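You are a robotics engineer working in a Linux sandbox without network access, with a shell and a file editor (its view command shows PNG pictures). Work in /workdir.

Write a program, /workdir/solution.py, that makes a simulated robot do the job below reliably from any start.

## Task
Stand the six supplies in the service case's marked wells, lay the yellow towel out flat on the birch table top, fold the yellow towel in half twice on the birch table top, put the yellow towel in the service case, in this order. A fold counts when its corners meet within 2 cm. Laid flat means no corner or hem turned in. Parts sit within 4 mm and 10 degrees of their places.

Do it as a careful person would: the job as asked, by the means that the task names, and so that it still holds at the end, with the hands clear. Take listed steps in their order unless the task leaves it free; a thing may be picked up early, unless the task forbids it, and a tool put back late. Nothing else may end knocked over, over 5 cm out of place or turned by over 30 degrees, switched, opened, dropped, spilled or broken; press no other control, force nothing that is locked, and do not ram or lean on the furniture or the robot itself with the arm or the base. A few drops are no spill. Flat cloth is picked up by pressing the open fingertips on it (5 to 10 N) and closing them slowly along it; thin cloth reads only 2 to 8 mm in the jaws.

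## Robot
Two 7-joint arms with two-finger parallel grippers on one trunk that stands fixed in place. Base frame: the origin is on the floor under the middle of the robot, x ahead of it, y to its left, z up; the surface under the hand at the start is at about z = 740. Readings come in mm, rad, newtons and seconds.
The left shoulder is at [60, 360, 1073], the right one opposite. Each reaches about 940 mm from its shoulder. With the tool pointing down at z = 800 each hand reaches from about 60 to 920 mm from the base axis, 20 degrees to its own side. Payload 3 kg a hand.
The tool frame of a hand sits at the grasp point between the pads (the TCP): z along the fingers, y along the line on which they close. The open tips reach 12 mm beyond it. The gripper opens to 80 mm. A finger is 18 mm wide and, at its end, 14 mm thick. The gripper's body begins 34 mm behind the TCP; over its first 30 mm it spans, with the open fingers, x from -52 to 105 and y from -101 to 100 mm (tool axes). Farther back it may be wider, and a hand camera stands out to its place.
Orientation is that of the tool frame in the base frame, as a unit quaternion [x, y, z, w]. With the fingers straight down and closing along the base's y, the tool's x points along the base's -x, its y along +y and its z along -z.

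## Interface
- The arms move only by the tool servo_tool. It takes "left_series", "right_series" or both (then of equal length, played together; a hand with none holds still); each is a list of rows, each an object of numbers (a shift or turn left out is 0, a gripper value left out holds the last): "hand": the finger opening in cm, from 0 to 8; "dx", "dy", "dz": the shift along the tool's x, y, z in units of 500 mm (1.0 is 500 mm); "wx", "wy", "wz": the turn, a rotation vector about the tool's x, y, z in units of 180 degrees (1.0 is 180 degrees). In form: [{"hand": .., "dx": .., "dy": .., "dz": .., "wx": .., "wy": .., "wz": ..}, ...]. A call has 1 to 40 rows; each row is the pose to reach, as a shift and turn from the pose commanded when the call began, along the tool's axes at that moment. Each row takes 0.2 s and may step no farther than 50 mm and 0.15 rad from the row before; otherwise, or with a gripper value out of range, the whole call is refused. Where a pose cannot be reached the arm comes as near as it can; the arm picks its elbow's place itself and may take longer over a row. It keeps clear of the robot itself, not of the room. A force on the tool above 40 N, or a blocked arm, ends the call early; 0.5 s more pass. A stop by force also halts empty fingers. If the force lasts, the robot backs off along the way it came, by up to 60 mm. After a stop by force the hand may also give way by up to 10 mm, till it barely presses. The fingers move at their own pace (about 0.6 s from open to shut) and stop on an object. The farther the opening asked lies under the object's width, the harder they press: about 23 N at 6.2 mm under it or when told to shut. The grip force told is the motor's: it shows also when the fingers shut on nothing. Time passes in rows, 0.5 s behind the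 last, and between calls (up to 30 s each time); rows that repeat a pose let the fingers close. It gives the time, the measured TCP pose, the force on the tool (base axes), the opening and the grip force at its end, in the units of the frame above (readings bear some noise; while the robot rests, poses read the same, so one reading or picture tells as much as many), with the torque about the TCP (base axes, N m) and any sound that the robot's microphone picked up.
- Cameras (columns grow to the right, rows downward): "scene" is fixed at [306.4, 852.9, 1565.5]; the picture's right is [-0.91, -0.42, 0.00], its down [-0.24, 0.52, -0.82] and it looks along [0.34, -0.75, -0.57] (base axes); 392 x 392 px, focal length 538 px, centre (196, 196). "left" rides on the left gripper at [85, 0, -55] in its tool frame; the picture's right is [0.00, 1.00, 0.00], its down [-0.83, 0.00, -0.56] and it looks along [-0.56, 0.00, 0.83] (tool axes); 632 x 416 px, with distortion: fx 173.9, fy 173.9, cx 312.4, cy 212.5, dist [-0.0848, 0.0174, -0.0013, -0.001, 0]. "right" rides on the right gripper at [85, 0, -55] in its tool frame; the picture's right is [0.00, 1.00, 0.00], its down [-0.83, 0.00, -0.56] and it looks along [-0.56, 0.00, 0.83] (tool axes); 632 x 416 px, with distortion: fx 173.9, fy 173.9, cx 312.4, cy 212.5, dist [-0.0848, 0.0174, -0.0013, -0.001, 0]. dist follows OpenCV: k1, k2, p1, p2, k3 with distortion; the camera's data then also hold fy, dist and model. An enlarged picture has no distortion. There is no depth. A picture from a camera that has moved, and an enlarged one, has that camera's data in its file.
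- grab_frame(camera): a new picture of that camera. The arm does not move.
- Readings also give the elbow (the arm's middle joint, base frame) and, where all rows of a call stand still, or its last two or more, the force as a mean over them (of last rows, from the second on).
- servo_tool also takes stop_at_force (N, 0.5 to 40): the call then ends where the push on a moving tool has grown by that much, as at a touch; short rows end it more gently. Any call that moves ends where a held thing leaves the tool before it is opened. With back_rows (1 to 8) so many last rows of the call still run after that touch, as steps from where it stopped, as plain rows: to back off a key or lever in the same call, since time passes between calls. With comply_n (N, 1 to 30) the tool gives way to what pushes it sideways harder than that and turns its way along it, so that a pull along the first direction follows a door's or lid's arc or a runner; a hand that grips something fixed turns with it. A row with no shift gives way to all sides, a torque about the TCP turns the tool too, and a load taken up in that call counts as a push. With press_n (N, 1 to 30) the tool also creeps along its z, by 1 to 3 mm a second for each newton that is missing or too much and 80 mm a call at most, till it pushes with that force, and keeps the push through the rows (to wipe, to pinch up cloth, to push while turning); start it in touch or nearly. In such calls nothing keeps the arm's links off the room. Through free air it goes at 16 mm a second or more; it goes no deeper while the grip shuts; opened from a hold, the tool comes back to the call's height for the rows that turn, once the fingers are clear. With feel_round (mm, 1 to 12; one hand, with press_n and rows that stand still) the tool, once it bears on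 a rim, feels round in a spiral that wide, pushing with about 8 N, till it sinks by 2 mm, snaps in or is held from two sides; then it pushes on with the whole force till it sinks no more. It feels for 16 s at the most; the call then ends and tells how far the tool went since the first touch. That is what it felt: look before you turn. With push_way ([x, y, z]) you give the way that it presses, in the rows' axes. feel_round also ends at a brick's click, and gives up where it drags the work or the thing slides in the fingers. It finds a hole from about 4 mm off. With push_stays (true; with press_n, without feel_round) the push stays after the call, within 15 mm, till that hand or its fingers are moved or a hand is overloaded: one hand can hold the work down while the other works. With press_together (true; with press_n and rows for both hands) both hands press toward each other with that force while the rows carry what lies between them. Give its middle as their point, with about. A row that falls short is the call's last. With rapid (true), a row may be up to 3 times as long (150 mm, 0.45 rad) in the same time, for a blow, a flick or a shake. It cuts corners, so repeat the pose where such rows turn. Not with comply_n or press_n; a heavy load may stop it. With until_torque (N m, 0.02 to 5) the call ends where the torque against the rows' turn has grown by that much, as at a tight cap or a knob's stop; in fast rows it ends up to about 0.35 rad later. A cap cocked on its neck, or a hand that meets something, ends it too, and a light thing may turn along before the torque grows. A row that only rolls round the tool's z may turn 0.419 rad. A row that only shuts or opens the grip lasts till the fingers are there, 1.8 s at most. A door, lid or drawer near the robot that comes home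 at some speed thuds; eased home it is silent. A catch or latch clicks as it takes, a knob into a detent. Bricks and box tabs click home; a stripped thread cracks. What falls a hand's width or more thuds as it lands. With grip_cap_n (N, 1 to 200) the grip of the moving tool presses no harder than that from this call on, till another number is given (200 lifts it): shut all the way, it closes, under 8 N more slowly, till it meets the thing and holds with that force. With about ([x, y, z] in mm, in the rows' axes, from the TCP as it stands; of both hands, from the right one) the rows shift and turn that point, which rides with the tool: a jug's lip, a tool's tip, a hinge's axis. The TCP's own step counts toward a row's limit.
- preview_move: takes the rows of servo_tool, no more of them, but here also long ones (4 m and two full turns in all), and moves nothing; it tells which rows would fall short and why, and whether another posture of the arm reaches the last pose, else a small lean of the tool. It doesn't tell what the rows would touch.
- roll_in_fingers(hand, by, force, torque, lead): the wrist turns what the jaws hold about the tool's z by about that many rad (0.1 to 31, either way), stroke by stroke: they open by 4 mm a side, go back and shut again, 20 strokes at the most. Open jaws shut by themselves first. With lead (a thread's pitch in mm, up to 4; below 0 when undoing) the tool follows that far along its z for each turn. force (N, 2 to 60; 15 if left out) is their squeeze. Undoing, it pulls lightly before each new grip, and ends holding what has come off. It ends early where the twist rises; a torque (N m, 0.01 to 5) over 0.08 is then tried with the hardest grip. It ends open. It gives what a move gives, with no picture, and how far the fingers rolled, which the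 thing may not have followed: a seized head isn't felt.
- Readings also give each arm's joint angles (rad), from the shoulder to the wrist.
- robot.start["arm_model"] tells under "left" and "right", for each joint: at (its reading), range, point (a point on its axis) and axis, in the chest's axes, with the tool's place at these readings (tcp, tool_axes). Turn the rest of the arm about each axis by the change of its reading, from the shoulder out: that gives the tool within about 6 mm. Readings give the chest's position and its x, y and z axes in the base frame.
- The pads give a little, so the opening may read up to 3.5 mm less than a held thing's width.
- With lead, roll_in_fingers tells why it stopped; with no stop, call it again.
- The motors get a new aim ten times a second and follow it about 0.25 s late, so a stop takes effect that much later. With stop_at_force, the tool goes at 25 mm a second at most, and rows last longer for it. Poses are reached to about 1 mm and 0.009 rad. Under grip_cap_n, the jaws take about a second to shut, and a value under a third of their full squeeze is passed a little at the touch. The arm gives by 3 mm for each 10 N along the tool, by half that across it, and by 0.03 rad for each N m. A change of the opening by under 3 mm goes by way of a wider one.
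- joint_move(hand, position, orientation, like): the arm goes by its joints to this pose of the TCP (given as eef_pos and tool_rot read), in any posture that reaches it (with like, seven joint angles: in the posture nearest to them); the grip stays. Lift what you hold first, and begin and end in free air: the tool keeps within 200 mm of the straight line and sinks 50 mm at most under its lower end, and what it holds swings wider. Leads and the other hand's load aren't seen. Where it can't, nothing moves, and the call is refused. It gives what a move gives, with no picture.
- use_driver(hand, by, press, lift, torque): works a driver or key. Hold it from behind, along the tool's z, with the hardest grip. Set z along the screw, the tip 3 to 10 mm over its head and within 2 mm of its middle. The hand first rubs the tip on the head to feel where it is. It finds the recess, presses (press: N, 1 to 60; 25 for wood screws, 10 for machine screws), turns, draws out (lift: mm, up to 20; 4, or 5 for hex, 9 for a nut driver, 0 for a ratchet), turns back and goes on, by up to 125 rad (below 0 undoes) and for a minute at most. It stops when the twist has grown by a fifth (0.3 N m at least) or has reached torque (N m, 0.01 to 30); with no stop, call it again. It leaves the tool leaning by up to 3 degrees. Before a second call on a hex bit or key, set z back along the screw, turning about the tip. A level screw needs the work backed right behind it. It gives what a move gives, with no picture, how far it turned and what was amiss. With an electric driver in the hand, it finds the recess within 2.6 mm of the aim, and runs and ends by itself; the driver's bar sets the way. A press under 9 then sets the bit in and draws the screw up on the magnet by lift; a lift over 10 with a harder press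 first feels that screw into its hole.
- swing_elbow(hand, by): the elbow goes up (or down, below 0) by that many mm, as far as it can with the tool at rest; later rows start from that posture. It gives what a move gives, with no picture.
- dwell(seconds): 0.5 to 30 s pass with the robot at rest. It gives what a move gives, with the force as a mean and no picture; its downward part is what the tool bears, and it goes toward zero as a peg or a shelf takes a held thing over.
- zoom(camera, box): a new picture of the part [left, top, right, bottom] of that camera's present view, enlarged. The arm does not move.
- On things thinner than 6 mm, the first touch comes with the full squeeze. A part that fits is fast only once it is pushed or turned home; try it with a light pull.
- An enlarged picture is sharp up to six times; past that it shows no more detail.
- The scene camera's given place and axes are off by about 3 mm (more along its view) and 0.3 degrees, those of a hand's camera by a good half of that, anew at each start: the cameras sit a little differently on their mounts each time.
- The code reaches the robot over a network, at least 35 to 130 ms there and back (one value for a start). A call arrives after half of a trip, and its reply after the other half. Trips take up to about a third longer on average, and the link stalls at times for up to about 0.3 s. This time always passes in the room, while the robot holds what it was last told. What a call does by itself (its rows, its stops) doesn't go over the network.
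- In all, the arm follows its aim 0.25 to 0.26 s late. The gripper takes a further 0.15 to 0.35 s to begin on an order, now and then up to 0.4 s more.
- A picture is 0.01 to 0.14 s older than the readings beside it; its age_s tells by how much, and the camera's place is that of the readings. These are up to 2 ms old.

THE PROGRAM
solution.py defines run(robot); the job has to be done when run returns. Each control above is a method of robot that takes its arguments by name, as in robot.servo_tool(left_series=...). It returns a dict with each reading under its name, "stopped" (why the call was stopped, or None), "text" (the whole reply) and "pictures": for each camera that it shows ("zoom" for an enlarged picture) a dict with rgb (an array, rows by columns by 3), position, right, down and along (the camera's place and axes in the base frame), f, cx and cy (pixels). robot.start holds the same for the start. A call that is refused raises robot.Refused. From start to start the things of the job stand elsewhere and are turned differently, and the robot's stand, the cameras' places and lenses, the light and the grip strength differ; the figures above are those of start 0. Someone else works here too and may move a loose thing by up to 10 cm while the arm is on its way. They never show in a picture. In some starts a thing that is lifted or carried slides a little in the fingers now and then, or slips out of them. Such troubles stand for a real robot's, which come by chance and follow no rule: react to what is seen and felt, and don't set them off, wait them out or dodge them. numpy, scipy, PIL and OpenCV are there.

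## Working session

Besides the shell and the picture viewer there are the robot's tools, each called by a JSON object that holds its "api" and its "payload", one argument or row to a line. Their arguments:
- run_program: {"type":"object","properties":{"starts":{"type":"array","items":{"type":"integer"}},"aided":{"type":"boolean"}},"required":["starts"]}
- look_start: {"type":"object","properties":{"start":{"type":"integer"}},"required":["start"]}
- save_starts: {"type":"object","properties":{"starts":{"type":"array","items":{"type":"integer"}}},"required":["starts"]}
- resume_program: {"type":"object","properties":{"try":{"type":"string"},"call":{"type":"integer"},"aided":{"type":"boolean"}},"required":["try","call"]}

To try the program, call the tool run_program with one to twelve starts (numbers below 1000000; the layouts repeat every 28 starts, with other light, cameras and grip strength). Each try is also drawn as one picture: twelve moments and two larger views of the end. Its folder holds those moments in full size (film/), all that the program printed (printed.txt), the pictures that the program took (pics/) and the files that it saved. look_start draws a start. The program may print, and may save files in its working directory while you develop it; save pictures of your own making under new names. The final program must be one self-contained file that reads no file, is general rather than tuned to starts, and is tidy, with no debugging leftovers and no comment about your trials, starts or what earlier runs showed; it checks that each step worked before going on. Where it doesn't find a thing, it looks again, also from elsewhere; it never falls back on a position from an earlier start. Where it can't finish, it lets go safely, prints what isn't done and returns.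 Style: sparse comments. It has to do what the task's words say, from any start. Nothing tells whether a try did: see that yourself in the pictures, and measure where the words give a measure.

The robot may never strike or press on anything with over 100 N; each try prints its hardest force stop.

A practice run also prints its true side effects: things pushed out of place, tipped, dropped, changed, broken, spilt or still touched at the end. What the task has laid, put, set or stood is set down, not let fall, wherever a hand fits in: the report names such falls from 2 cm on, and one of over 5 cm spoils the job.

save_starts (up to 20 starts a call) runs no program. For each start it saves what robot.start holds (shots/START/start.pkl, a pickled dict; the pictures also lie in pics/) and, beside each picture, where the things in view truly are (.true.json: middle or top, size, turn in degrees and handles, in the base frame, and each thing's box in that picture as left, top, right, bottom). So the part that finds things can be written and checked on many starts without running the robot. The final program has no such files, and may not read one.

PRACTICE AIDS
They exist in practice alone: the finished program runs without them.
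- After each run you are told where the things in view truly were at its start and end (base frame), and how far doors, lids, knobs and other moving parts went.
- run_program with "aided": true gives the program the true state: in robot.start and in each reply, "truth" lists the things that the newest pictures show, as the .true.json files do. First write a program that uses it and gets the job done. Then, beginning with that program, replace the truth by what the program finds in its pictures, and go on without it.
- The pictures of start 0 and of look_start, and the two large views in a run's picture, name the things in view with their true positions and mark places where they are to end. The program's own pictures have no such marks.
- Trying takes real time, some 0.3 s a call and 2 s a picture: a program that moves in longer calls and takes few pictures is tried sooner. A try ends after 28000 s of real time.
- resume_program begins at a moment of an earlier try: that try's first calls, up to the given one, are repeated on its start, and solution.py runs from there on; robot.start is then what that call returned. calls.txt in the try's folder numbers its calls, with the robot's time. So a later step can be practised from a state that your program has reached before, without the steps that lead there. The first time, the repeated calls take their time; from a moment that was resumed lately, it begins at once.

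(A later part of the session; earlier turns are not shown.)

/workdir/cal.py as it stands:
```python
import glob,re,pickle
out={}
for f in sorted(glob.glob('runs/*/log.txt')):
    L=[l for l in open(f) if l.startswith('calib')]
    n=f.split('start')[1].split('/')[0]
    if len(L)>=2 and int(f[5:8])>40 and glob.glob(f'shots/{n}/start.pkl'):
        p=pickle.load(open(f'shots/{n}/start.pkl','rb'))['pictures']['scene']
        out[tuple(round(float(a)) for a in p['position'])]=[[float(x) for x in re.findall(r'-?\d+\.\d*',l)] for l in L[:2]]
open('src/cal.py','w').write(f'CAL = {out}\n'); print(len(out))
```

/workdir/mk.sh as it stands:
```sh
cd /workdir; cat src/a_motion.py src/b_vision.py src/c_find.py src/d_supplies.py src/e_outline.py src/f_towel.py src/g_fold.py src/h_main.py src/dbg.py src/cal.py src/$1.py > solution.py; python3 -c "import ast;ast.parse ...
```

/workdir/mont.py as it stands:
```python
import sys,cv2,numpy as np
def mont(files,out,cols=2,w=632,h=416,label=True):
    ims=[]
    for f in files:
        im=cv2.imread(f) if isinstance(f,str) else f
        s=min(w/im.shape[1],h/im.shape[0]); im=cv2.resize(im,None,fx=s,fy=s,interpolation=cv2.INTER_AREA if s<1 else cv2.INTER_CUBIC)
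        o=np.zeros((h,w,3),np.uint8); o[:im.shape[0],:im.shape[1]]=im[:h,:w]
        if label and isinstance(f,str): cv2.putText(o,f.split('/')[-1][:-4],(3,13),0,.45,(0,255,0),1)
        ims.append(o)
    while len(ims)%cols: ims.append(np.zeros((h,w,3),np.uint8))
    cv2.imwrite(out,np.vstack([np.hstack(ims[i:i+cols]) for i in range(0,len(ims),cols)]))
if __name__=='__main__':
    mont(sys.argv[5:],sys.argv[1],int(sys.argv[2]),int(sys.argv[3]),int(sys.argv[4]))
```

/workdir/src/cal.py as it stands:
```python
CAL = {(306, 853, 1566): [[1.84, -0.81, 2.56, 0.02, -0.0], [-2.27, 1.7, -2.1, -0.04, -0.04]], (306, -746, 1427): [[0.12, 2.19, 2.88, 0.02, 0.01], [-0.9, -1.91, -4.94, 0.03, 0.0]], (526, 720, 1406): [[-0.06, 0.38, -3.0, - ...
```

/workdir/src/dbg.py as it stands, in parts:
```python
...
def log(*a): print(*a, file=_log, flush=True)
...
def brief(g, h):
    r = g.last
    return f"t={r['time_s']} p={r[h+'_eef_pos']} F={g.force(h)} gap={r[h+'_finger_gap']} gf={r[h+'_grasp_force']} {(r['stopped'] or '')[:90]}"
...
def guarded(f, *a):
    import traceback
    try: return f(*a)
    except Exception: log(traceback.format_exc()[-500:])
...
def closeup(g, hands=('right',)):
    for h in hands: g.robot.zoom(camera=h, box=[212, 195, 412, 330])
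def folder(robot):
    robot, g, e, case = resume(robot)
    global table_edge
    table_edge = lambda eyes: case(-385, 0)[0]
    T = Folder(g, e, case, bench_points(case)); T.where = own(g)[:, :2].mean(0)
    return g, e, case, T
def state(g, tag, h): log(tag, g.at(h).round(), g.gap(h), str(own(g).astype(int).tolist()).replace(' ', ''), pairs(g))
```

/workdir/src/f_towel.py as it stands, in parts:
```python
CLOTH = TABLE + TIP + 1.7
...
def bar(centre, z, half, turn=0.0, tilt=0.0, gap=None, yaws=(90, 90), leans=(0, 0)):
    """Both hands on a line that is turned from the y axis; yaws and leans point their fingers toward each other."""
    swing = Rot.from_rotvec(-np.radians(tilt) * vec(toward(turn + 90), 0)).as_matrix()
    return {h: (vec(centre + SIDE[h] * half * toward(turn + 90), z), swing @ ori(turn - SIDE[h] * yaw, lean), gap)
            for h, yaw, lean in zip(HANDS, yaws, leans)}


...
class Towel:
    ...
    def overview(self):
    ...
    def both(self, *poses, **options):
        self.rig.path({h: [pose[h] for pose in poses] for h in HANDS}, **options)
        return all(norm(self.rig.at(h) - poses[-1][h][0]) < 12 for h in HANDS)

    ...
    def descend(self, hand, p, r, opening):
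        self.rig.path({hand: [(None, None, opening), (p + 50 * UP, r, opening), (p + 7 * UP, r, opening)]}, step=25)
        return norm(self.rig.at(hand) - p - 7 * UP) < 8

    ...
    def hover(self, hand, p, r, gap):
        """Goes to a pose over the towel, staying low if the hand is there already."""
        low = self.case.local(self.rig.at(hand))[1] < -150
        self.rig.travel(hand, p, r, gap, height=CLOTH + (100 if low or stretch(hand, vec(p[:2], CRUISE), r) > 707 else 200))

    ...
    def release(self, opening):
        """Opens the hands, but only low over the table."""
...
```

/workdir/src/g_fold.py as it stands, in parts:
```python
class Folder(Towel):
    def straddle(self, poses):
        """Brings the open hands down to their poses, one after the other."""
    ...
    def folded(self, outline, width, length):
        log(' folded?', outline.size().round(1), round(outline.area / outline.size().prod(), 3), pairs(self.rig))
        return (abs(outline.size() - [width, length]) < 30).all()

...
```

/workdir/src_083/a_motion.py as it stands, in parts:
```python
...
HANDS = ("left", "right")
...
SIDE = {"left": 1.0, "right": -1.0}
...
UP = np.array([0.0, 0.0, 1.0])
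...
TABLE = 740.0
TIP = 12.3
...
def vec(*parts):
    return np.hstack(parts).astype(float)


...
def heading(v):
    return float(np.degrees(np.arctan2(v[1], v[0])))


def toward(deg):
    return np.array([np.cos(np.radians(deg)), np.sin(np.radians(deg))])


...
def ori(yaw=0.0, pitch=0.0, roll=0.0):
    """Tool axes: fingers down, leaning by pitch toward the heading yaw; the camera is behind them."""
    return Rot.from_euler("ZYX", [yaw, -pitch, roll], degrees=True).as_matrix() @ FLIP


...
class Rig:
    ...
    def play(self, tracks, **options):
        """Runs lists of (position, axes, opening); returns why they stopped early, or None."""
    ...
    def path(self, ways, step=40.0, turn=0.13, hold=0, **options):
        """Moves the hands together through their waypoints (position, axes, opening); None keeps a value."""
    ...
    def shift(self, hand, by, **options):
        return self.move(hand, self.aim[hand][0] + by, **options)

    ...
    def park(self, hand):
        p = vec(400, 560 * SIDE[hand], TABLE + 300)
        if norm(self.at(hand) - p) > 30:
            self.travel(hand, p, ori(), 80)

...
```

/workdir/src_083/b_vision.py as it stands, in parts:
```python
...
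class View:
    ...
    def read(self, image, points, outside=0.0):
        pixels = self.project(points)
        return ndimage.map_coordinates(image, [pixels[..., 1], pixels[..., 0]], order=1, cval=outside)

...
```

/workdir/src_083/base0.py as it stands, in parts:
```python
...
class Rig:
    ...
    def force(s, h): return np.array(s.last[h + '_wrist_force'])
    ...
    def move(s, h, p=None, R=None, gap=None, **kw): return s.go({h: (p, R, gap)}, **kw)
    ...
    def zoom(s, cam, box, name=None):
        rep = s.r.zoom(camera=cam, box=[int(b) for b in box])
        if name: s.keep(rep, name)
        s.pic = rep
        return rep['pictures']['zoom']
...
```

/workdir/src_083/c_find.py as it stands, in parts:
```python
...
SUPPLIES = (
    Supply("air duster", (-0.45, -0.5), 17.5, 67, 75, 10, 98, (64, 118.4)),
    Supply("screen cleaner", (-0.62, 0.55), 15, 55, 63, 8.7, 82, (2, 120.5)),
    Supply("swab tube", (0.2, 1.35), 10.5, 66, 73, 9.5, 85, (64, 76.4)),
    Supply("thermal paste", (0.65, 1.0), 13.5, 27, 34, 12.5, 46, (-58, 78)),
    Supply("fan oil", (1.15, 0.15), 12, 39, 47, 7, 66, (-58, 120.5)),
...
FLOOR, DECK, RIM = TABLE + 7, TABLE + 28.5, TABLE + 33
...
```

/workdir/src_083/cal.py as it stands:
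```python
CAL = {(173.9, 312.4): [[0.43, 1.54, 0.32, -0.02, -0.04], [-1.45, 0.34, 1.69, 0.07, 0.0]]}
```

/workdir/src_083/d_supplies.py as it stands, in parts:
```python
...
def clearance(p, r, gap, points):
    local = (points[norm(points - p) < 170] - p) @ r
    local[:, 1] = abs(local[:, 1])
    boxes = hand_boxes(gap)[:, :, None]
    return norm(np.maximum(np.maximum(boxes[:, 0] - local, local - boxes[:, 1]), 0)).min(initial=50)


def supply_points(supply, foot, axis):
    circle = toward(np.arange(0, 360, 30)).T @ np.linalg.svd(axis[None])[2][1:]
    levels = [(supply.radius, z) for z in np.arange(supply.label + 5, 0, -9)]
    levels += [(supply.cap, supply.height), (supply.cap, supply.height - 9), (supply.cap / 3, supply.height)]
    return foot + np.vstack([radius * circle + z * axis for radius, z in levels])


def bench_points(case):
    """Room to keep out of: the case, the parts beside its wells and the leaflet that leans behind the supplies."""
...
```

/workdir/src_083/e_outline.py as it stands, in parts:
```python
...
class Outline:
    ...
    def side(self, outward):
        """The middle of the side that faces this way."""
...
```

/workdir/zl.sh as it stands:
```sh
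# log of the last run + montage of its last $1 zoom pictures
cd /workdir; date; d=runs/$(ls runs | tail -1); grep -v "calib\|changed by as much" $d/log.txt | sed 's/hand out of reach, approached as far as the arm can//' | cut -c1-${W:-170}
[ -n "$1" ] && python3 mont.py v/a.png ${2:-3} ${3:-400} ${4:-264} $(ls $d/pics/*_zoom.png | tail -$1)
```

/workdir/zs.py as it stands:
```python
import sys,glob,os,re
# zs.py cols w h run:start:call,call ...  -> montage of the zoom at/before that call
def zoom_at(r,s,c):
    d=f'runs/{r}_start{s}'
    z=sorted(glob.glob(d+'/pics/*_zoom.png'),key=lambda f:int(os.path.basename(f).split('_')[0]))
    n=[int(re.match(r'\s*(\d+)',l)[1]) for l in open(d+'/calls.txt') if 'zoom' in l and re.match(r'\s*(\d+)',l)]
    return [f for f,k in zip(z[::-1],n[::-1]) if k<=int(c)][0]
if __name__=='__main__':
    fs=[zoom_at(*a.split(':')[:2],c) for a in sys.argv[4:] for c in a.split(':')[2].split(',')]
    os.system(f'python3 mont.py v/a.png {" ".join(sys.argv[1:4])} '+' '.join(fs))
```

View /workdir/v/a.png

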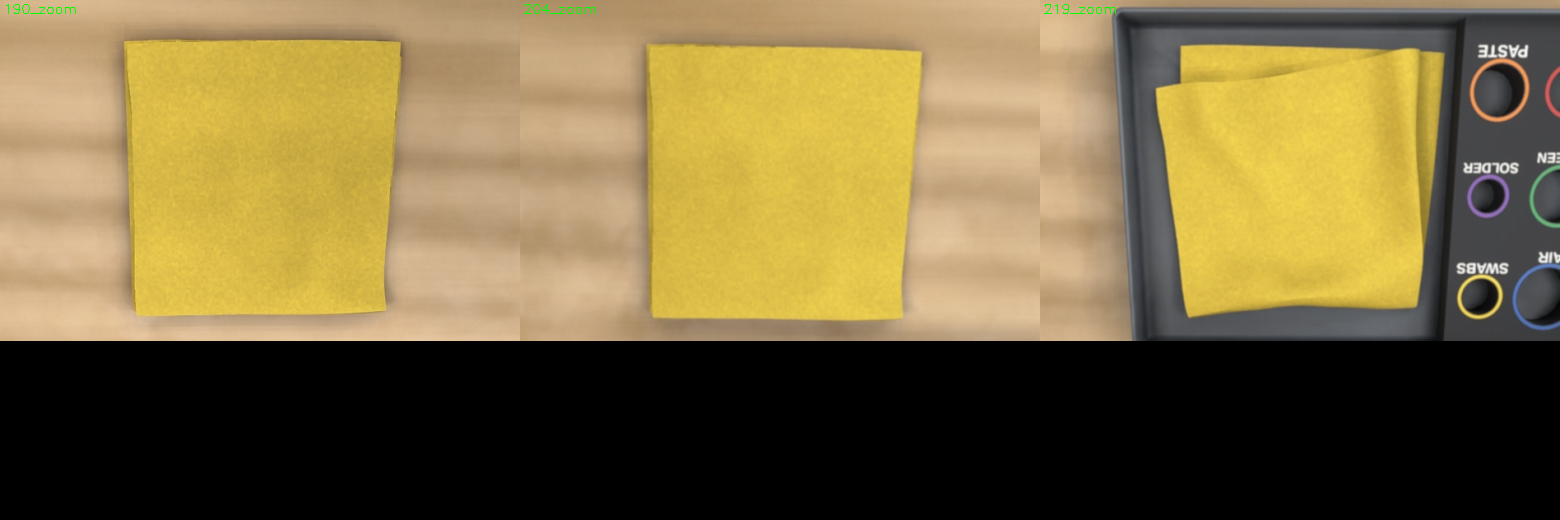

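```bash
cd /workdir
cat > src/e23.py <<'E'
def bear(T, hands, force):
    g = T.rig
    for _ in range(7):
        missing = {h: force - g.force(h)[2] for h in hands}
        log('  bear', [(g.at(h)[2].round(1), g.force(h)[2]) for h in hands])
        if max(map(abs, missing.values())) < 1.5: return True
        g.go({h: (g.aim[h][0] - np.clip(0.36 * m, -3, 3) * UP, None, None) for h, m in missing.items()}, hold=2)
    return False
def housed(case): return np.vstack([bench_points(case)] + [supply_points(s, vec(case(s.well), FLOOR), UP) for s in SUPPLIES])
def run(robot):
    g, e, case, T = folder(robot); T.obstacles = housed(case)
    def go():
        o = T.overview(); hand = 'left'
        p, r = vec(o.middle, CLOTH + 2), ori(heading(-o.side(vec(1, 0)).inward))
        g.park('right'); T.hover(hand, p + 50 * UP, r, 80); T.descend(hand, p - 4 * UP, r, 80); bear(T, [hand], 5)
        T.where = case(-210, -50); g.move(hand, vec(T.where, g.aim[hand][0][2]), ori(case.yaw), step=8); log(brief(g, hand)); g.shift(hand, 40 * UP, step=15)
        o = T.overview(); T.folded(o, 156, 156)
        spine = o.side(vec(1, 0)); turn = heading(-spine.inward); half = spine.worth / 2 - 15; D = 52
        def at(gap, z): return bar(spine.tip + (D - gap / 2) * spine.inward, z, half, turn, -1.5, gap, leans=(12, 17))
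        log('straddle', T.straddle(at(D + 12, CLOTH + 6))); bear(T, HANDS, 7)
        z = {h: g.aim[h][0][2] for h in HANDS}
        gaps = list(np.linspace(D + 12, 0, 18)) + [0] * 3
        g.play({h: [at(gap, z[h])[h] for gap in gaps] for h in HANDS}); closeup(g, HANDS)
        for h in HANDS: state(g, 'shut', h)
        def pose(x, z, lean):
            poses = bar(case(x, -50), FLOOR + z, half - 2, case.yaw, leans=(lean, 27 - lean))
            p, r, _ = poses['left']
            while clearance(p, r, 30, T.obstacles) < 6: p += UP
            return poses
        log(T.both(pose(-150, 52, 10), pose(-100, 52, 4), pose(-60, 50, 2), step=8)); state(g, 'wall', 'left')
        for h in HANDS: g.robot.zoom(camera=h, box=[112, 100, 512, 400])
        log(T.both(pose(-20, 42, 0), pose(15, 33, 0), pose(45, 24, 0), step=8)); state(g, 'in', 'left')
        for h in HANDS: g.robot.zoom(camera=h, box=[112, 100, 512, 400])
        for h in HANDS:
            p, r = g.aim[h]
            g.play({h: [(p + [gap / 2 - 4, 0, 0], r, gap) for gap in (8, 12, 16, 20, 24, 28, 32, 32, 32)]}); state(g, 'open', h)
        T.release(32); T.where = case(0, -43); T.folded(T.overview(), 156, 156)
    guarded(go)
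E
python3 cal.py; sh mk.sh e23
```

```text
13
```

{"api": "resume_program", "payload": {
  "try": "089_start10",
  "call": 154,
  "aided": true
}}

```text
start 10: the program ran to its end; ended at 451 s after 48 calls; force stops 1, the hardest at 40 N; side effects: none; picture: runs/090_start10/film.png
truly, at the start (base frame, mm): air duster can middle [810.0, 206.0, 789.0], turned -104.0 degrees; screen cleaner bottle middle [814.0, 270.0, 781.0], turned -107.0 degrees; foam swab tube middle [824.0, 341.0, 782.0], turned -33.0 degrees; thermal paste jar middle [803.0, 20.0, 763.0], turned -160.0 degrees; fan oil bottle middle [767.0, 271.0, 773.0], turned 89.0 degrees; solder coil tube middle [827.0, 154.0, 776.0], turned -62.0 degrees; yellow towel middle [619.0, -157.0, 762.0], its own corners [[701.0, -109.0, 749.0], [683.0, -166.0, 741.0], [624.0, -242.0, 748.0], [524.0, -62.0, 741.0]], 19% lying open; birch table top top [661.0, 115.0, 740.0], turned 90.0 degrees; service case top [621.0, 147.0, 747.0], turned 90.0 degrees; amplifier knob middle [571.0, 405.0, 749.0], turned -65.0 degrees; amplifier knob middle [571.0, 465.0, 749.0], turned -130.0 degrees; amplifier knob middle [627.0, 405.0, 749.0], turned -110.0 degrees; amplifier knob middle [627.0, 465.0, 749.0], turned -30.0 degrees; fuse cap middle [683.0, 405.0, 753.0], turned -90.0 degrees; service case middle [621.0, 190.0, 756.0], turned -90.0 degrees; amplifier knob middle [683.0, 465.0, 749.0], turned -80.0 degrees
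truly, at the end (base frame, mm): air duster can middle [810.0, 206.0, 789.0], turned -104.0 degrees; screen cleaner bottle middle [814.0, 270.0, 781.0], turned -107.0 degrees; foam swab tube middle [824.0, 341.0, 782.0], turned -33.0 degrees; thermal paste jar middle [803.0, 20.0, 763.0], turned -160.0 degrees; fan oil bottle middle [767.0, 271.0, 773.0], turned 89.0 degrees; solder coil tube middle [827.0, 154.0, 776.0], turned -62.0 degrees; yellow towel middle [617.0, 142.0, 751.0], its own corners [[553.0, 60.0, 754.0], [531.0, 80.0, 748.0], [533.0, 77.0, 749.0], [542.0, 70.0, 754.0]], 28% lying open; birch table top top [661.0, 115.0, 740.0], turned 90.0 degrees; service case top [621.0, 147.0, 747.0], turned 90.0 degrees; blue t-shirt middle [506.0, -504.0, 781.0], its own corners (two of the hem, then the upper outer ends) [[370.0, -460.0, 742.0], [506.0, -486.0, 741.0], [420.0, -580.0, 743.0], [436.0, -425.0, 741.0]], the middle of its top edge [645.0, -512.0, 749.0], 13% lying open; service case middle [621.0, 190.0, 756.0], turned -90.0 degrees; service kit leaflet middle [962.0, 154.0, 873.0], turned -90.0 degrees; tube shield middle [739.0, 405.0, 771.0], turned -90.0 degrees; fuse cap middle [683.0, 405.0, 753.0], turned -90.0 degrees; tube shield middle [795.0, 405.0, 771.0], turned -90.0 degrees; amplifier knob middle [627.0, 405.0, 749.0], turned -110.0 degrees
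```

```bash
cd /workdir; sh zl.sh 7 4 400 300
```

```text
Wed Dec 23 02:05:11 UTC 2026
edge 236.0 246.0
view[7] t=375.8 area=0.260 own=[[298,-76,749],[305,-77,741],[297,-76,742],[297,-77,748]] open=0.26 top=757.0 
  bear [(np.float64(760.6), np.float64(0.2))]
  bear [(np.float64(759.6), np.float64(-0.23))]
  bear [(np.float64(757.4), np.float64(0.45))]
  bear [(np.float64(756.6), np.float64(2.03))]
  bear [(np.float64(756.1), np.float64(7.04))]
  bear [(np.float64(756.2), np.float64(6.28))]
t=397.3 p=[410.5, 138.4, 756.7] F=[-0.7 -1.   2.9] gap=79.7 gf=0.0 
view[21] t=401.2 area=0.261 own=[[331,62,749],[338,61,741],[330,63,742],[330,61,748]] open=0.25 top=757.0 
 folded? [161.2 163.3] 0.973 pairs=[11,6,8,2,7,11]
straddle True
  bear [(np.float64(761.6), np.float64(4.8)), (np.float64(761.3), np.float64(2.8))]
  bear [(np.float64(761.0), np.float64(4.99)), (np.float64(761.0), np.float64(5.17))]
  bear [(np.float64(760.8), np.float64(6.2)), (np.float64(760.5), np.float64(6.25))]
shut [437. 201. 760.] 3.6 [[334,37,748],[329,41,741],[321,42,742],[321,39,748]] pairs=[9,7,8,13,15,11]
shut [438.  70. 759.] 4.4 [[334,37,748],[329,41,741],[321,42,742],[321,39,748]] pairs=[9,7,8,13,15,11]
True
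wall [561. 205. 797.] 3.6 [[468,43,749],[449,54,741],[446,54,742],[455,49,747]] pairs=[23,11,3,14,26,10]
True
in [666. 204. 814.] 3.6 [[557,60,753],[534,78,749],[536,76,750],[546,69,754]] pairs=[29,13,3,14,27,16]
open [678. 204. 815.] 32.3 [[556,59,753],[534,79,749],[535,76,749],[545,69,754]] pairs=[30,13,3,15,27,16]
open [677.  76. 770.] 32.2 [[553,60,754],[531,80,748],[533,77,749],[542,70,754]] pairs=[30,12,4,15,27,16]
view[48] t=450.4 area=0.281 own=[[553,60,754],[531,80,748],[533,77,749],[542,70,754]] open=0.28 top=768.0 
 folded? [165.3 179.7] 0.925 pairs=[30,12,4,15,27,16]
```

View /workdir/v/a.png

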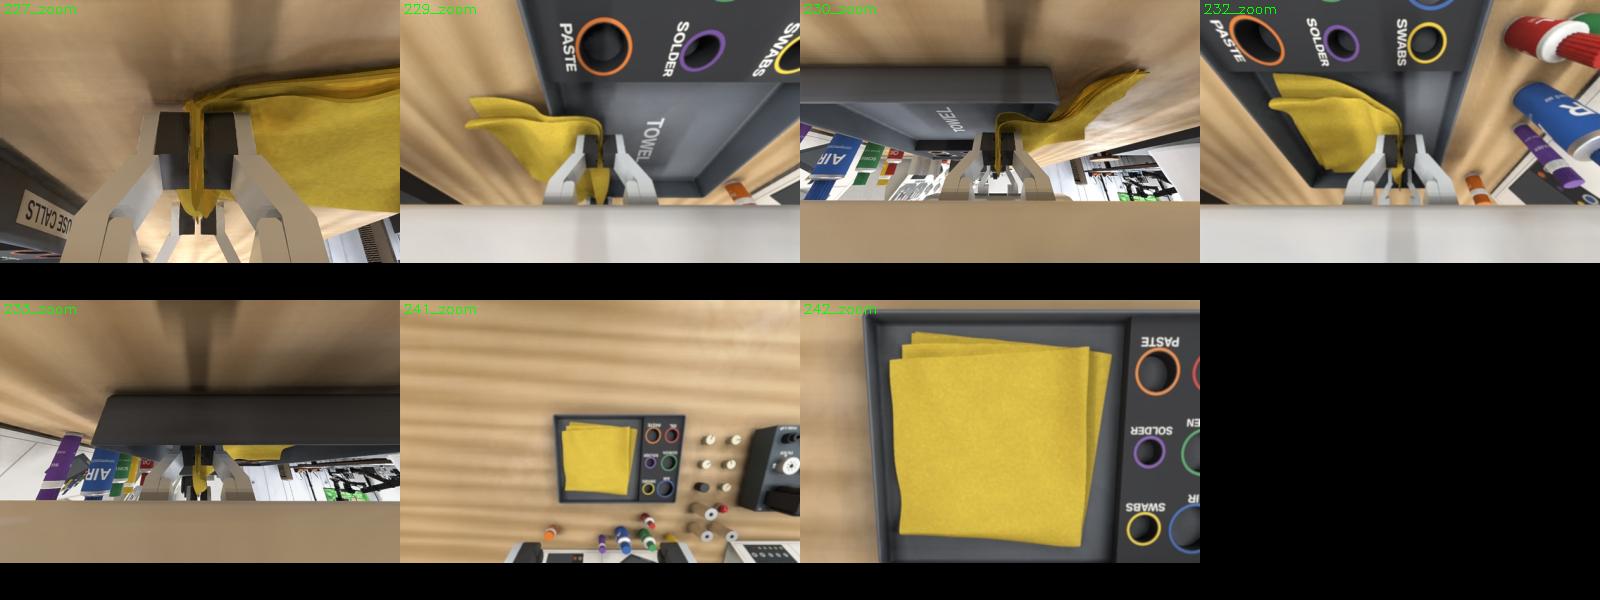

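```bash
cd /workdir; cat src/e16.py; grep -v calib runs/071_*/log.txt | cut -c1-200; echo; grep -v calib runs/086_*/log.txt | cut -c1-200;  echo; grep -v calib runs/085_*/log.txt | cut -c1-200
```

```text
def run(robot):
    robot, g, e, case = resume(robot)
    T = Folder(g, e, case)
    def z(): robot.zoom(camera='right', box=[222, 205, 402, 325])
    def go():
        T.where = vec(towel_truth(g)['centre'][:2])
        o = T.overview(); log(pairs(g))
        spine = o.side(vec(1, 0))
        def roll(inset, z, tilt, gap):
            inset, z = vec(inset, z) + gap / 2 * toward(tilt) + TIP * toward(tilt + 90)
            return bar(spine.tip + inset * spine.inward, TABLE + z, 66, heading(-spine.inward), -tilt, gap, leans=(9, 13))
        T.straddle(roll(-6, 4.5, 8, 80)); z(); log(robot.n)
        T.both(roll(5, 4.5, 8, 80), roll(9, 14, 10, 80), roll(14, 25, 15, 80), step=4); z()
        T.both(roll(22, 34, 20, 80), roll(30, 38, 20, 80), step=4); z(); log(tws(g))
        T.both(*[roll(34, 38, 20, gap) for gap in range(75, -1, -5)], step=4, hold=3); z()
        log(' grip', [g.gap(h) for h in HANDS]); rel(g); log(tws(g))
        T.both(roll(46, 42, 0, 0), step=4)
        for h in HANDS[::-1]:
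            g.path({h: [roll(48 - gap / 2, zz, 0, gap)[h] for zz, gap in [(42, 24)] * 3 + [(22, 24)] + [(22, 4)] * 3]}, step=4)
            g.move(h, gap=0)
            z(); log(' grip', [g.gap(h) for h in HANDS])
        if T.holds():
            T.trail(100, -162, FLOOR)
            o = T.overview(); log(pairs(g))
    guarded(go)
view[7] t=342.4 area=0.258 own=[[303,-76,746],[306,-74,745],[309,-79,741],[307,-73,755]] open=0.26 top=755.0 
pairs=[4,15,7,10,8,10]
16
own=[[303,-76,746],[306,-74,744],[309,-79,741],[306,-73,754]] open=0.22 top=782.0 
 grip [2.7, 3.1]
   rel [[-132,-75,-44],[-129,-73,-46],[-127,-78,-49],[-129,-72,-36]] pairs=[4,14,6,9,8,10]
own=[[303,-76,746],[306,-74,744],[308,-79,741],[306,-73,754]] open=0.21 top=781.0 
 grip [2.5, 5.2]
 grip [6.0, 5.2]
 grip [6.0, 5.2]
   rel [[-114,-75,-29],[-111,-74,-31],[-108,-78,-34],[-111,-72,-21]] pairs=[4,15,6,9,8,10]
   rel hang [[8,-52,-170],[10,-50,-165],[32,-55,-159],[-4,-48,-165]] pairs=[6,37,23,14,27,14]
   rel land [[152,-54,-19],[153,-51,-18],[151,-55,-9],[146,-50,-21]] pairs=[3,14,10,8,10,8]
view[39] t=413.8 area=0.270 own=[[712,-10,751],[712,-7,752],[711,-10,762],[705,-5,749]] open=0.26 top=764.0 
pairs=[3,15,10,9,11,8]

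edge 236.0 246.0
view[7] t=817.3 area=0.267 own=[[301,-74,753],[305,-71,743],[299,-69,745],[295,-72,747]] open=0.27 top=753.0 
t=823.9 p=[374.4, 5.3, 760.4] F=[0.2  0.16 0.17] gap=79.5 gf=0.0 
view[16] t=830.9 area=0.267 own=[[328,8,754],[331,11,743],[325,12,745],[322,10,747]] open=0.27 top=754.0 
 folded? [164.5 164.9] 0.965 pairs=[12,4,6,9,10,10]
t=839.5 p=[462.9, 81.2, 754.5] F=[ 0.21 -0.26  1.28] gap=63.6 gf=0.3  [-0.01, 0.16, 0.01]
shut [432.  83. 756.] 3.9 [[326,5,751],[328,9,743],[323,10,745],[320,8,747]] pairs=[9,4,5,8,8,9]
wall [545.  96. 800.] 3.5 [[442,25,751],[433,21,746],[432,23,747],[434,25,748]] pairs=[11,3,2,9,11,5]
in [649.  97. 768.] 3.5 [[541,20,761],[529,18,761],[532,17,759],[531,23,760]] pairs=[12,6,4,10,10,5]
t=855.9 p=[674.8, 97.3, 767.5] F=[0.03 0.21 0.05] gap=51.7 gf=0.0 
view[34] t=868.6 area=0.266 own=[[543,20,760],[528,18,758],[533,17,756],[533,23,756]] open=0.26 top=770.0 
 folded? [166.2 166.9] 0.938 pairs=[15,6,5,11,11,7]

edge 236.0 246.0
view[7] t=817.3 area=0.266 own=[[301,-74,753],[305,-71,743],[299,-69,745],[295,-72,747]] open=0.27 top=753.0 
t=830.7 p=[431.5, 3.9, 754.5] F=[ 0.09 -0.16  1.16] gap=71.3 gf=0.3  [-0.01, 0.18, 0.03]
shut [396.   4. 756.] 6.9 [[306,-81,752],[304,-78,743],[298,-77,745],[295,-80,747]] pairs=[10,5,6,12,11,10]
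lift [374.   3. 824.] 6.7 [[319,-83,748],[315,-80,742],[310,-79,742],[307,-83,744]] pairs=[8,5,5,13,12,9]
hang [344.   4. 923.] 6.7 [[325,-79,821],[349,-61,798],[345,-69,799],[344,-71,800]] pairs=[38,2,9,29,31,11]
front [495.  95. 917.] 6.6 [[475,15,815],[491,34,792],[490,25,794],[489,24,794]] pairs=[34,1,9,27,28,10]
in [651.  95. 767.] 6.6 [[563,6,758],[543,20,752],[547,15,753],[544,14,755]] pairs=[25,4,6,21,19,7]
view[31] t=865.9 area=0.272 own=[[583,-7,758],[562,8,752],[566,4,753],[564,2,755]] open=0.27 top=768.0 
 folded? [164.  177.5] 0.916 pairs=[26,3,6,21,21,7]
```

```bash
cd /workdir; grep -n "def " src_083/g_fold.py; sed -n '/def scoop/,$p' src_083/g_fold.py | head -90; sed -n '/view\[391\]/,$p' runs/083_start12/log.txt | cut -c1-190 | head -30
```

```text
2:    def straddle(self, poses):
12:    def comb(self, end, lean):
17:        def pose(x, z, tilt=0):
29:    def halve(self, outline):
43:    def quarter(self, outline):
61:    def take_folded(self, outline, height):
65:        def roll(inset, z, tilt, gap, leans=(9, 13)):
83:    def trail_in(self):
87:        def pose(x, z, tilt):
98:    def folded(self, outline, width, length):
102:    def fold(self):
113:    def pack(self, outline):
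view[391] t=814.1 area=0.267 own=[[301,-74,753],[305,-71,743],[299,-69,745],[295,-72,747]] open=0.27 top=753.0 
 folded? [164.3 164.6] 0.967 pairs=[11,5,7,9,10,11]
 nip [1.8, 4.4]
   rel [[-127,-74,-35],[-123,-71,-45],[-129,-69,-43],[-133,-71,-41]] pairs=[11,5,7,9,10,11]
 grip [5.7, 4.6]
   rel [[-113,-75,-23],[-105,-71,-31],[-111,-70,-30],[-114,-71,-28]] pairs=[12,4,6,6,9,10]
   rel hang [[-20,-75,-135],[14,-65,-145],[12,-70,-152],[10,-71,-154]] pairs=[37,3,9,36,37,12]
   rel land [[101,-93,-15],[138,-64,-22],[144,-66,-24],[143,-67,-25]] pairs=[47,2,7,50,51,7]
view[417] t=881.8 area=0.290 own=[[663,-1,757],[699,29,751],[705,28,749],[705,26,748]] open=0.28 top=775.0 
 folded? [173.1 189.1] 0.869 pairs=[47,2,6,51,52,7]
view[420] t=883.4 area=0.290 own=[[663,-1,757],[699,29,751],[705,28,749],[705,26,748]] open=0.28 top=775.0 
  worth [('c0:113', 0.1), ('c3:0', 0.8), ('c1:157', 0.7), ('c0:215', 0.9)] 1 155
  options []
END 421
```

```bash
cd /workdir; sed -n '61,97p' src_083/g_fold.py; python3 zs.py 2 500 400 083:12:391,417
```

```text
    def take_folded(self, outline, height):
        """The far fingers push the last fold upright; both hands nip it, then slide down to a full hold in turn."""
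        rig, spine = self.rig, outline.side(vec(1, 0))

        def roll(inset, z, tilt, gap, leans=(9, 13)):
            inset, z = vec(inset, z) + gap / 2 * toward(tilt) + TIP * toward(tilt + 90)
            return bar(spine.tip + inset * spine.inward, TABLE + z, 66, heading(-spine.inward), -tilt, gap, leans=leans)

        push = [(5, 4.5, 8), (9, 14, 10), (14, 25, 15), (22, height - 4, 20), (30, height, 20)]
        if not (self.straddle(roll(-6, 4.5, 8, 80)) and self.both(*[roll(*point, 80) for point in push], step=4)):
            return False
        self.both(*[roll(34, height, 20, gap) for gap in range(75, -1, -5)], step=4, hold=3)
        log(' nip', [rig.gap(h) for h in HANDS]); rel(rig); closeup(rig)
        if not (self.holds() and self.both(roll(46, height + 4, 0, 0), step=4)):
            return False
        for hand in HANDS[::-1]:
            steps = [(height + 4, 24, (9, 13))] * 3 + [(22, 24, BAY_LEANS)] + [(22, 4, BAY_LEANS)] * 3
            rig.path({hand: [roll(48 - gap / 2, z, 0, gap, leans)[hand] for z, gap, leans in steps]}, step=4)
            rig.move(hand, gap=0)
        log(' grip', [rig.gap(h) for h in HANDS]); rel(rig); closeup(rig)
        return self.holds()

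    def trail_in(self):
        """Draws the folded towel in over the case's far wall till it lies in the bay."""
        centre, half, turn = self.span()

        def pose(x, z, tilt):
            return bar(self.case(x, -48), FLOOR + z, half, self.case.yaw, tilt, yaws=(80, 90), leans=BAY_LEANS)

        self.where = self.case(0, -43)
        return (self.both(bar(centre, CLOTH + 215, half, turn, leans=BAY_LEANS), step=20)
                and self.both(pose(-200, 222, 10), pose(135, 222, 30), step=20, hold=5)
                and not rel(self.rig, ' hang')
                and self.both(pose(135, 167, 30), pose(90, 132, 30), pose(20, 80, 25), pose(-41, 42, 15), pose(-63, 25, 10), step=12)
                and not rel(self.rig, ' land')
                and self.holds())
```

View /workdir/v/a.png

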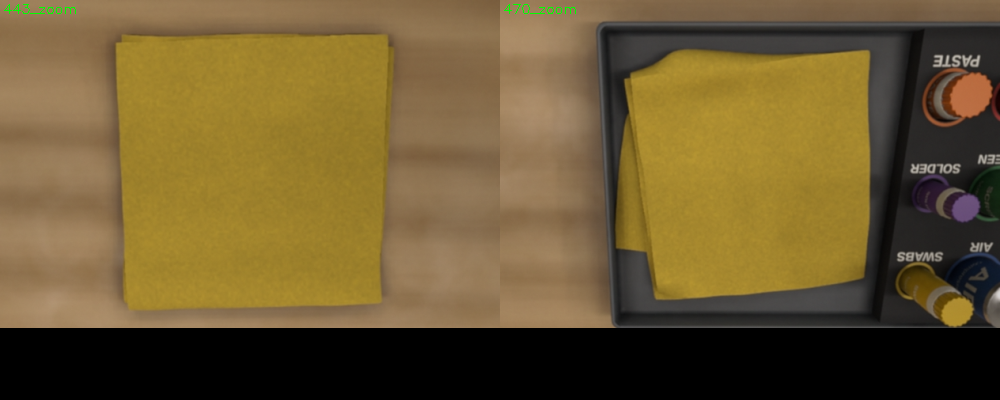

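```bash
cd /workdir
python3 - <<'E'
s=open('/workdir/src/e23.py').read()
i=s.index("        spine = o.side"); j=s.index("        def pose(x, z, lean)")
s=s[:i]+'''        spine = o.side(vec(1, 0)); turn = heading(-spine.inward); half = spine.worth / 2 - 16; log(g.robot.n, half)
        def roll(inset, z, tilt, gap, leans=(12, 17)):
            inset, z = vec(inset, z) + gap / 2 * toward(tilt) + TIP * toward(tilt + 90)
            return bar(spine.tip + inset * spine.inward, TABLE + z, half, turn, -tilt, gap, leans=leans)
        push = [(5, 4.5, 8), (9, 14, 10), (14, 25, 15), (22, 34, 20), (30, 38, 20)]
        log(T.straddle(roll(-6, 4.5, 8, 80)), T.both(*[roll(*point, 80) for point in push], step=4)); closeup(g)
        T.both(*[roll(34, 38, 20, gap) for gap in range(75, -1, -5)], step=4, hold=3); closeup(g)
        for h in HANDS: state(g, 'nip', h)
        T.both(roll(46, 42, 0, 0), step=4)
        for h in HANDS[::-1]:
            g.path({h: [roll(48 - gap / 2, z, 0, gap)[h] for z, gap in [(42, 24)] * 3 + [(22, 24)] + [(22, 4)] * 3]}, step=4)
            g.move(h, gap=0)
        closeup(g)
        for h in HANDS: state(g, 'shut', h)
'''+s[j:]
s=s.replace('case(-210, -50)','case(-224, -50)').replace('half - 2, case.yaw, leans=(lean, 27 - lean)','half, case.yaw, leans=(lean, 27 - lean)')
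s=s.replace("pose(-20, 42, 0), pose(15, 33, 0), pose(45, 24, 0)","pose(-20, 50, 0), pose(28, 50, 0), pose(45, 24, 0)")
open('/workdir/src/e24.py','w').write(s)
E
sh mk.sh e24
```

```text
(no output)
```

{"api": "resume_program", "payload": {
  "try": "089_start10",
  "call": 154,
  "aided": true
}}

```text
start 10: the program ran to its end; ended at 468 s after 55 calls; force stops 0; side effects: none; picture: runs/091_start10/film.png
truly, at the start (base frame, mm): air duster can middle [810.0, 206.0, 789.0], turned -104.0 degrees; screen cleaner bottle middle [814.0, 270.0, 781.0], turned -107.0 degrees; foam swab tube middle [824.0, 341.0, 782.0], turned -33.0 degrees; thermal paste jar middle [803.0, 20.0, 763.0], turned -160.0 degrees; fan oil bottle middle [767.0, 271.0, 773.0], turned 89.0 degrees; solder coil tube middle [827.0, 154.0, 776.0], turned -62.0 degrees; yellow towel middle [619.0, -157.0, 762.0], its own corners [[701.0, -109.0, 749.0], [683.0, -166.0, 741.0], [624.0, -242.0, 748.0], [524.0, -62.0, 741.0]], 19% lying open; birch table top top [661.0, 115.0, 740.0], turned 90.0 degrees; service case top [621.0, 147.0, 747.0], turned 90.0 degrees; amplifier knob middle [571.0, 405.0, 749.0], turned -65.0 degrees; amplifier knob middle [571.0, 465.0, 749.0], turned -130.0 degrees; amplifier knob middle [627.0, 405.0, 749.0], turned -110.0 degrees; amplifier knob middle [627.0, 465.0, 749.0], turned -30.0 degrees; fuse cap middle [683.0, 405.0, 753.0], turned -90.0 degrees; service case middle [621.0, 190.0, 756.0], turned -90.0 degrees; amplifier knob middle [683.0, 465.0, 749.0], turned -80.0 degrees
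truly, at the end (base frame, mm): air duster can middle [810.0, 206.0, 789.0], turned -104.0 degrees; screen cleaner bottle middle [814.0, 270.0, 781.0], turned -107.0 degrees; foam swab tube middle [824.0, 341.0, 782.0], turned -33.0 degrees; thermal paste jar middle [803.0, 20.0, 763.0], turned -160.0 degrees; fan oil bottle middle [767.0, 271.0, 773.0], turned 89.0 degrees; solder coil tube middle [827.0, 154.0, 776.0], turned -62.0 degrees; yellow towel middle [395.0, 135.0, 744.0], its own corners [[318.0, 64.0, 749.0], [325.0, 62.0, 741.0], [317.0, 64.0, 742.0], [316.0, 62.0, 748.0]], 27% lying open; birch table top top [661.0, 115.0, 740.0], turned 90.0 degrees; service case top [621.0, 147.0, 747.0], turned 90.0 degrees; blue t-shirt middle [506.0, -504.0, 781.0], its own corners (two of the hem, then the upper outer ends) [[370.0, -460.0, 742.0], [506.0, -486.0, 741.0], [420.0, -580.0, 743.0], [436.0, -425.0, 741.0]], the middle of its top edge [645.0, -512.0, 749.0], 13% lying open; service case middle [621.0, 190.0, 756.0], turned -90.0 degrees; folded blue t-shirt middle [460.0, -874.0, 769.0], turned -89.0 degrees; amplifier knob middle [571.0, 405.0, 749.0], turned -65.0 degrees; folded blue t-shirt middle [477.0, -869.0, 749.0], turned -91.0 degrees; amplifier knob middle [627.0, 405.0, 749.0], turned -110.0 degrees
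```

```bash
cd /workdir; sh zl.sh 9 5 360 250 | grep -v bear
```

```text
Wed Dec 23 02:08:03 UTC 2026
edge 236.0 246.0
view[8] t=377.4 area=0.260 own=[[298,-76,749],[305,-77,741],[297,-76,742],[297,-77,748]] open=0.26 top=757.0 
t=396.6 p=[396.4, 138.1, 756.2] F=[-1.2 -1.8  7. ] gap=80.1 gf=0.1 
view[20] t=400.6 area=0.262 own=[[318,64,749],[325,62,741],[317,64,742],[316,62,748]] open=0.27 top=757.0 
 folded? [161.6 163.1] 0.972 pairs=[11,6,8,3,7,11]
20 64.67950166759724
True True
nip [445. 200. 789.] 0.0 [[318,64,749],[325,62,741],[317,64,742],[316,62,748]] pairs=[11,6,8,3,7,11]
nip [446.  72. 789.] 0.1 [[318,64,749],[325,62,741],[317,64,742],[316,62,748]] pairs=[11,6,8,3,7,11]
shut [428. 202. 774.] 0.1 [[318,64,749],[325,62,741],[317,64,742],[316,62,748]] pairs=[11,6,8,3,7,11]
shut [428.  71. 774.] 0.0 [[318,64,749],[325,62,741],[317,64,742],[316,62,748]] pairs=[11,6,8,3,7,11]
True
wall [561. 204. 797.] 0.1 [[318,64,749],[325,62,741],[317,64,742],[316,62,748]] pairs=[11,6,8,3,7,11]
True
in [666. 205. 816.] 0.1 [[318,64,749],[325,62,741],[317,64,742],[316,62,748]] pairs=[11,6,8,3,7,11]
open [678. 204. 816.] 32.0 [[318,64,749],[325,62,741],[317,64,742],[316,62,748]] pairs=[11,6,8,3,7,11]
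open [678.  76. 771.] 32.2 [[318,64,749],[325,62,741],[317,64,742],[316,62,748]] pairs=[11,6,8,3,7,11]
view[55] t=467.4 area=0.263 own=[[318,64,749],[325,62,741],[317,64,742],[316,62,748]] open=0.27 top=757.0 
 folded? [162.4 162.6] 0.975 pairs=[11,6,8,3,7,11]
```

View /workdir/v/a.png

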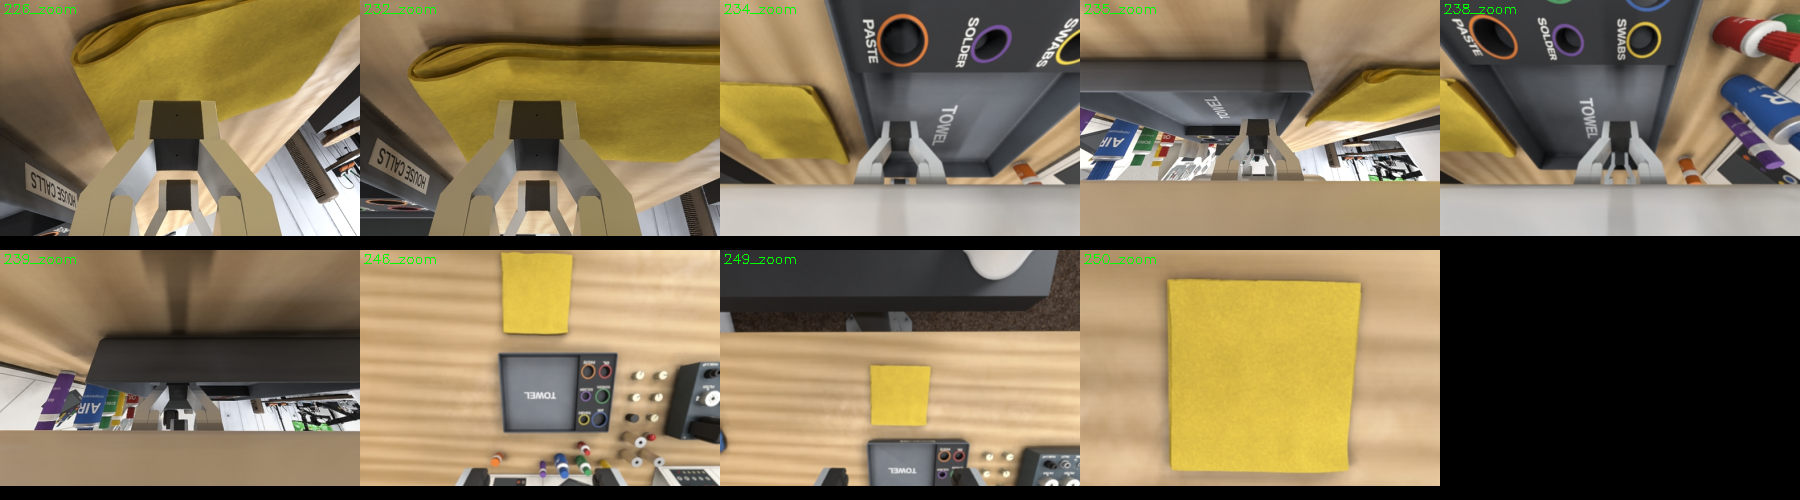

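```bash
cd /workdir
cat > src/e25.py <<'E'
def bear(T, hands, force):
    g = T.rig
    for _ in range(7):
        missing = {h: force - g.force(h)[2] for h in hands}
        if max(map(abs, missing.values())) < 1.5: return True
        g.go({h: (g.aim[h][0] - np.clip(0.36 * m, -3, 3) * UP, None, None) for h, m in missing.items()}, hold=2)
    return False
def run(robot):
    g, e, case, T = folder(robot)
    def go():
        o = T.overview(); hand = 'left'; D = 42
        spine = o.side(vec(1, 0))
        r = ori(heading(-spine.inward) - 90 * SIDE[hand], -4, -3 * SIDE[hand])
        sweep = [(vec(spine.tip + (D - gap / 2) * spine.inward, CLOTH + 6), r, gap) for gap in np.linspace(D + 12, 0, 16)]
        T.hover(hand, sweep[0][0] + 50 * UP, r, D + 12); g.move(hand, *sweep[0], step=15); bear(T, [hand], 5); log(brief(g, hand), g.last[hand + '_moment'])
        sunk = (g.aim[hand][0] - sweep[0][0])[2]
        g.play({hand: [(p + sunk * UP, r, gap) for p, r, gap in sweep + sweep[-1:] * 3]}); closeup(g, [hand]); state(g, 'shut', hand)
        def pose(x, z, gap=None): return vec(case(x, -46), FLOOR + z), ori(case.yaw - 90 * SIDE[hand], -9), gap
        g.path({hand: [pose(-150, 58), pose(-75, 58)]}, step=8); state(g, 'wall', hand); g.robot.zoom(camera=hand, box=[112, 100, 512, 400])
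        g.path({hand: [pose(-20, 45), pose(45, 22)]}, step=8); state(g, 'in', hand); g.robot.zoom(camera=hand, box=[112, 100, 512, 400])
        g.play({hand: [pose(45 + gap / 2 - 4, 22, gap) for gap in (8, 12, 16, 20, 24, 28, 32, 32, 32)]})
        T.release(32); T.where = case(0, -43); T.folded(T.overview(), 156, 156)
    guarded(go)
E
sh mk.sh e25
```

```text
(no output)
```

{"api": "resume_program", "payload": {
  "try": "091_start10",
  "call": 174,
  "aided": true
}}

```text
start 10: the program ran to its end; ended at 427 s after 21 calls; force stops 0; side effects: none; picture: runs/092_start10/film.png
truly, at the start (base frame, mm): air duster can middle [810.0, 206.0, 789.0], turned -104.0 degrees; screen cleaner bottle middle [814.0, 270.0, 781.0], turned -107.0 degrees; foam swab tube middle [824.0, 341.0, 782.0], turned -33.0 degrees; thermal paste jar middle [803.0, 20.0, 763.0], turned -160.0 degrees; fan oil bottle middle [767.0, 271.0, 773.0], turned 89.0 degrees; solder coil tube middle [827.0, 154.0, 776.0], turned -62.0 degrees; yellow towel middle [619.0, -157.0, 762.0], its own corners [[701.0, -109.0, 749.0], [683.0, -166.0, 741.0], [624.0, -242.0, 748.0], [524.0, -62.0, 741.0]], 19% lying open; birch table top top [661.0, 115.0, 740.0], turned 90.0 degrees; service case top [621.0, 147.0, 747.0], turned 90.0 degrees; amplifier knob middle [571.0, 405.0, 749.0], turned -65.0 degrees; amplifier knob middle [571.0, 465.0, 749.0], turned -130.0 degrees; amplifier knob middle [627.0, 405.0, 749.0], turned -110.0 degrees; amplifier knob middle [627.0, 465.0, 749.0], turned -30.0 degrees; fuse cap middle [683.0, 405.0, 753.0], turned -90.0 degrees; service case middle [621.0, 190.0, 756.0], turned -90.0 degrees; amplifier knob middle [683.0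, 465.0, 749.0], turned -80.0 degrees
truly, at the end (base frame, mm): air duster can middle [810.0, 206.0, 789.0], turned -104.0 degrees; screen cleaner bottle middle [814.0, 270.0, 781.0], turned -107.0 degrees; foam swab tube middle [824.0, 341.0, 782.0], turned -33.0 degrees; thermal paste jar middle [803.0, 20.0, 763.0], turned -160.0 degrees; fan oil bottle middle [767.0, 271.0, 773.0], turned 89.0 degrees; solder coil tube middle [827.0, 154.0, 776.0], turned -62.0 degrees; yellow towel middle [395.0, 135.0, 744.0], its own corners [[318.0, 64.0, 749.0], [325.0, 62.0, 741.0], [317.0, 64.0, 742.0], [316.0, 62.0, 748.0]], 27% lying open; birch table top top [661.0, 115.0, 740.0], turned 90.0 degrees; service case top [621.0, 147.0, 747.0], turned 90.0 degrees; service case middle [621.0, 190.0, 756.0], turned -90.0 degrees; amplifier knob middle [571.0, 405.0, 749.0], turned -65.0 degrees; amplifier knob middle [627.0, 405.0, 749.0], turned -110.0 degrees; amplifier knob middle [571.0, 465.0, 749.0], turned -130.0 degrees; amplifier knob middle [627.0, 465.0, 749.0], turned -30.0 degrees; tube shield middle [739.0, 405.0, 771.0], turned -90.0 degrees; amplifier knob middle [683.0, 465.0, 749.0], turned -80.0 degrees
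```

```bash
cd /workdir; sh zl.sh 5 5 360 250 | grep -v bear; head -3 runs/091_start10/calls.txt
```

```text
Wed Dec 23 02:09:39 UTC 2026
edge 236.0 246.0
view[9] t=412.6 area=0.261 own=[[318,64,749],[325,62,741],[317,64,742],[316,62,748]] open=0.27 top=757.0 
   [10] left : row 14 (row 14: the arm would meet the other arm; short by 22.0 mm and 0.07 rad)
   REFUSED joint_move it found no way there; nothing moved
   [11] left : row 1 (row 1: the arm would meet the other arm; short by 35.0 mm and 0.052 rad)
   [12] left : row 1 (row 1: the arm would meet the other arm; short by 15.0 mm and 0.017 rad)
   [14] left : row 3 (row 3: the arm would meet the other arm; short by 3.0 mm and 0.0 rad)
t=426.6 p=[477.4, 222.8, 956.4] F=[-0.21  0.19  0.11] gap=53.8 gf=0.1  [0.01, -0.02, 0.05]
   REFUSED servo_tool row 1 steps farther than a row can; nothing moved
f.rows(h, t) for h, t in part.items()}, **options)
                ~~~~~~~~~~~~~~~~~~~~~^^^^^^^^^^^^^^^^^^^^^^^^^^^^^^^^^^^^^^^^^^^^^^^^^^^^^^^^^^^^^^^^^^^^^^^^
  File "solution.py", line 1475, in call
    try: rep = f(**kw)
               ~^^^^^^
           ~~~~~~~~~~~~^^
Refused: row 1 steps farther than a row can; nothing moved

1 3.1 s servo_tool
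2 3.2 s zoom
3 3.5 s zoom
```

View /workdir/v/a.png

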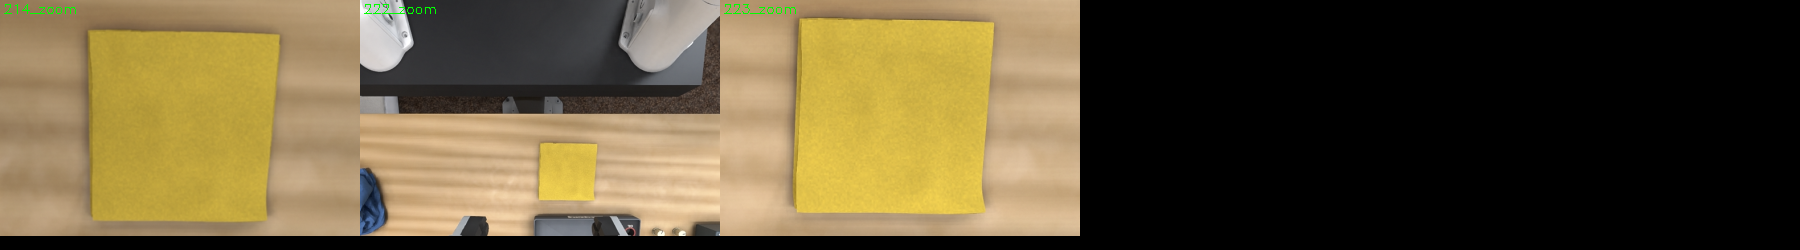

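```bash
cd /workdir; sed -i "s/hand = 'left'; D = 42/hand = 'left'; D = 42; g.park(OTHER[hand])/" src/e25.py; sh mk.sh e25
```

```text
(no output)
```

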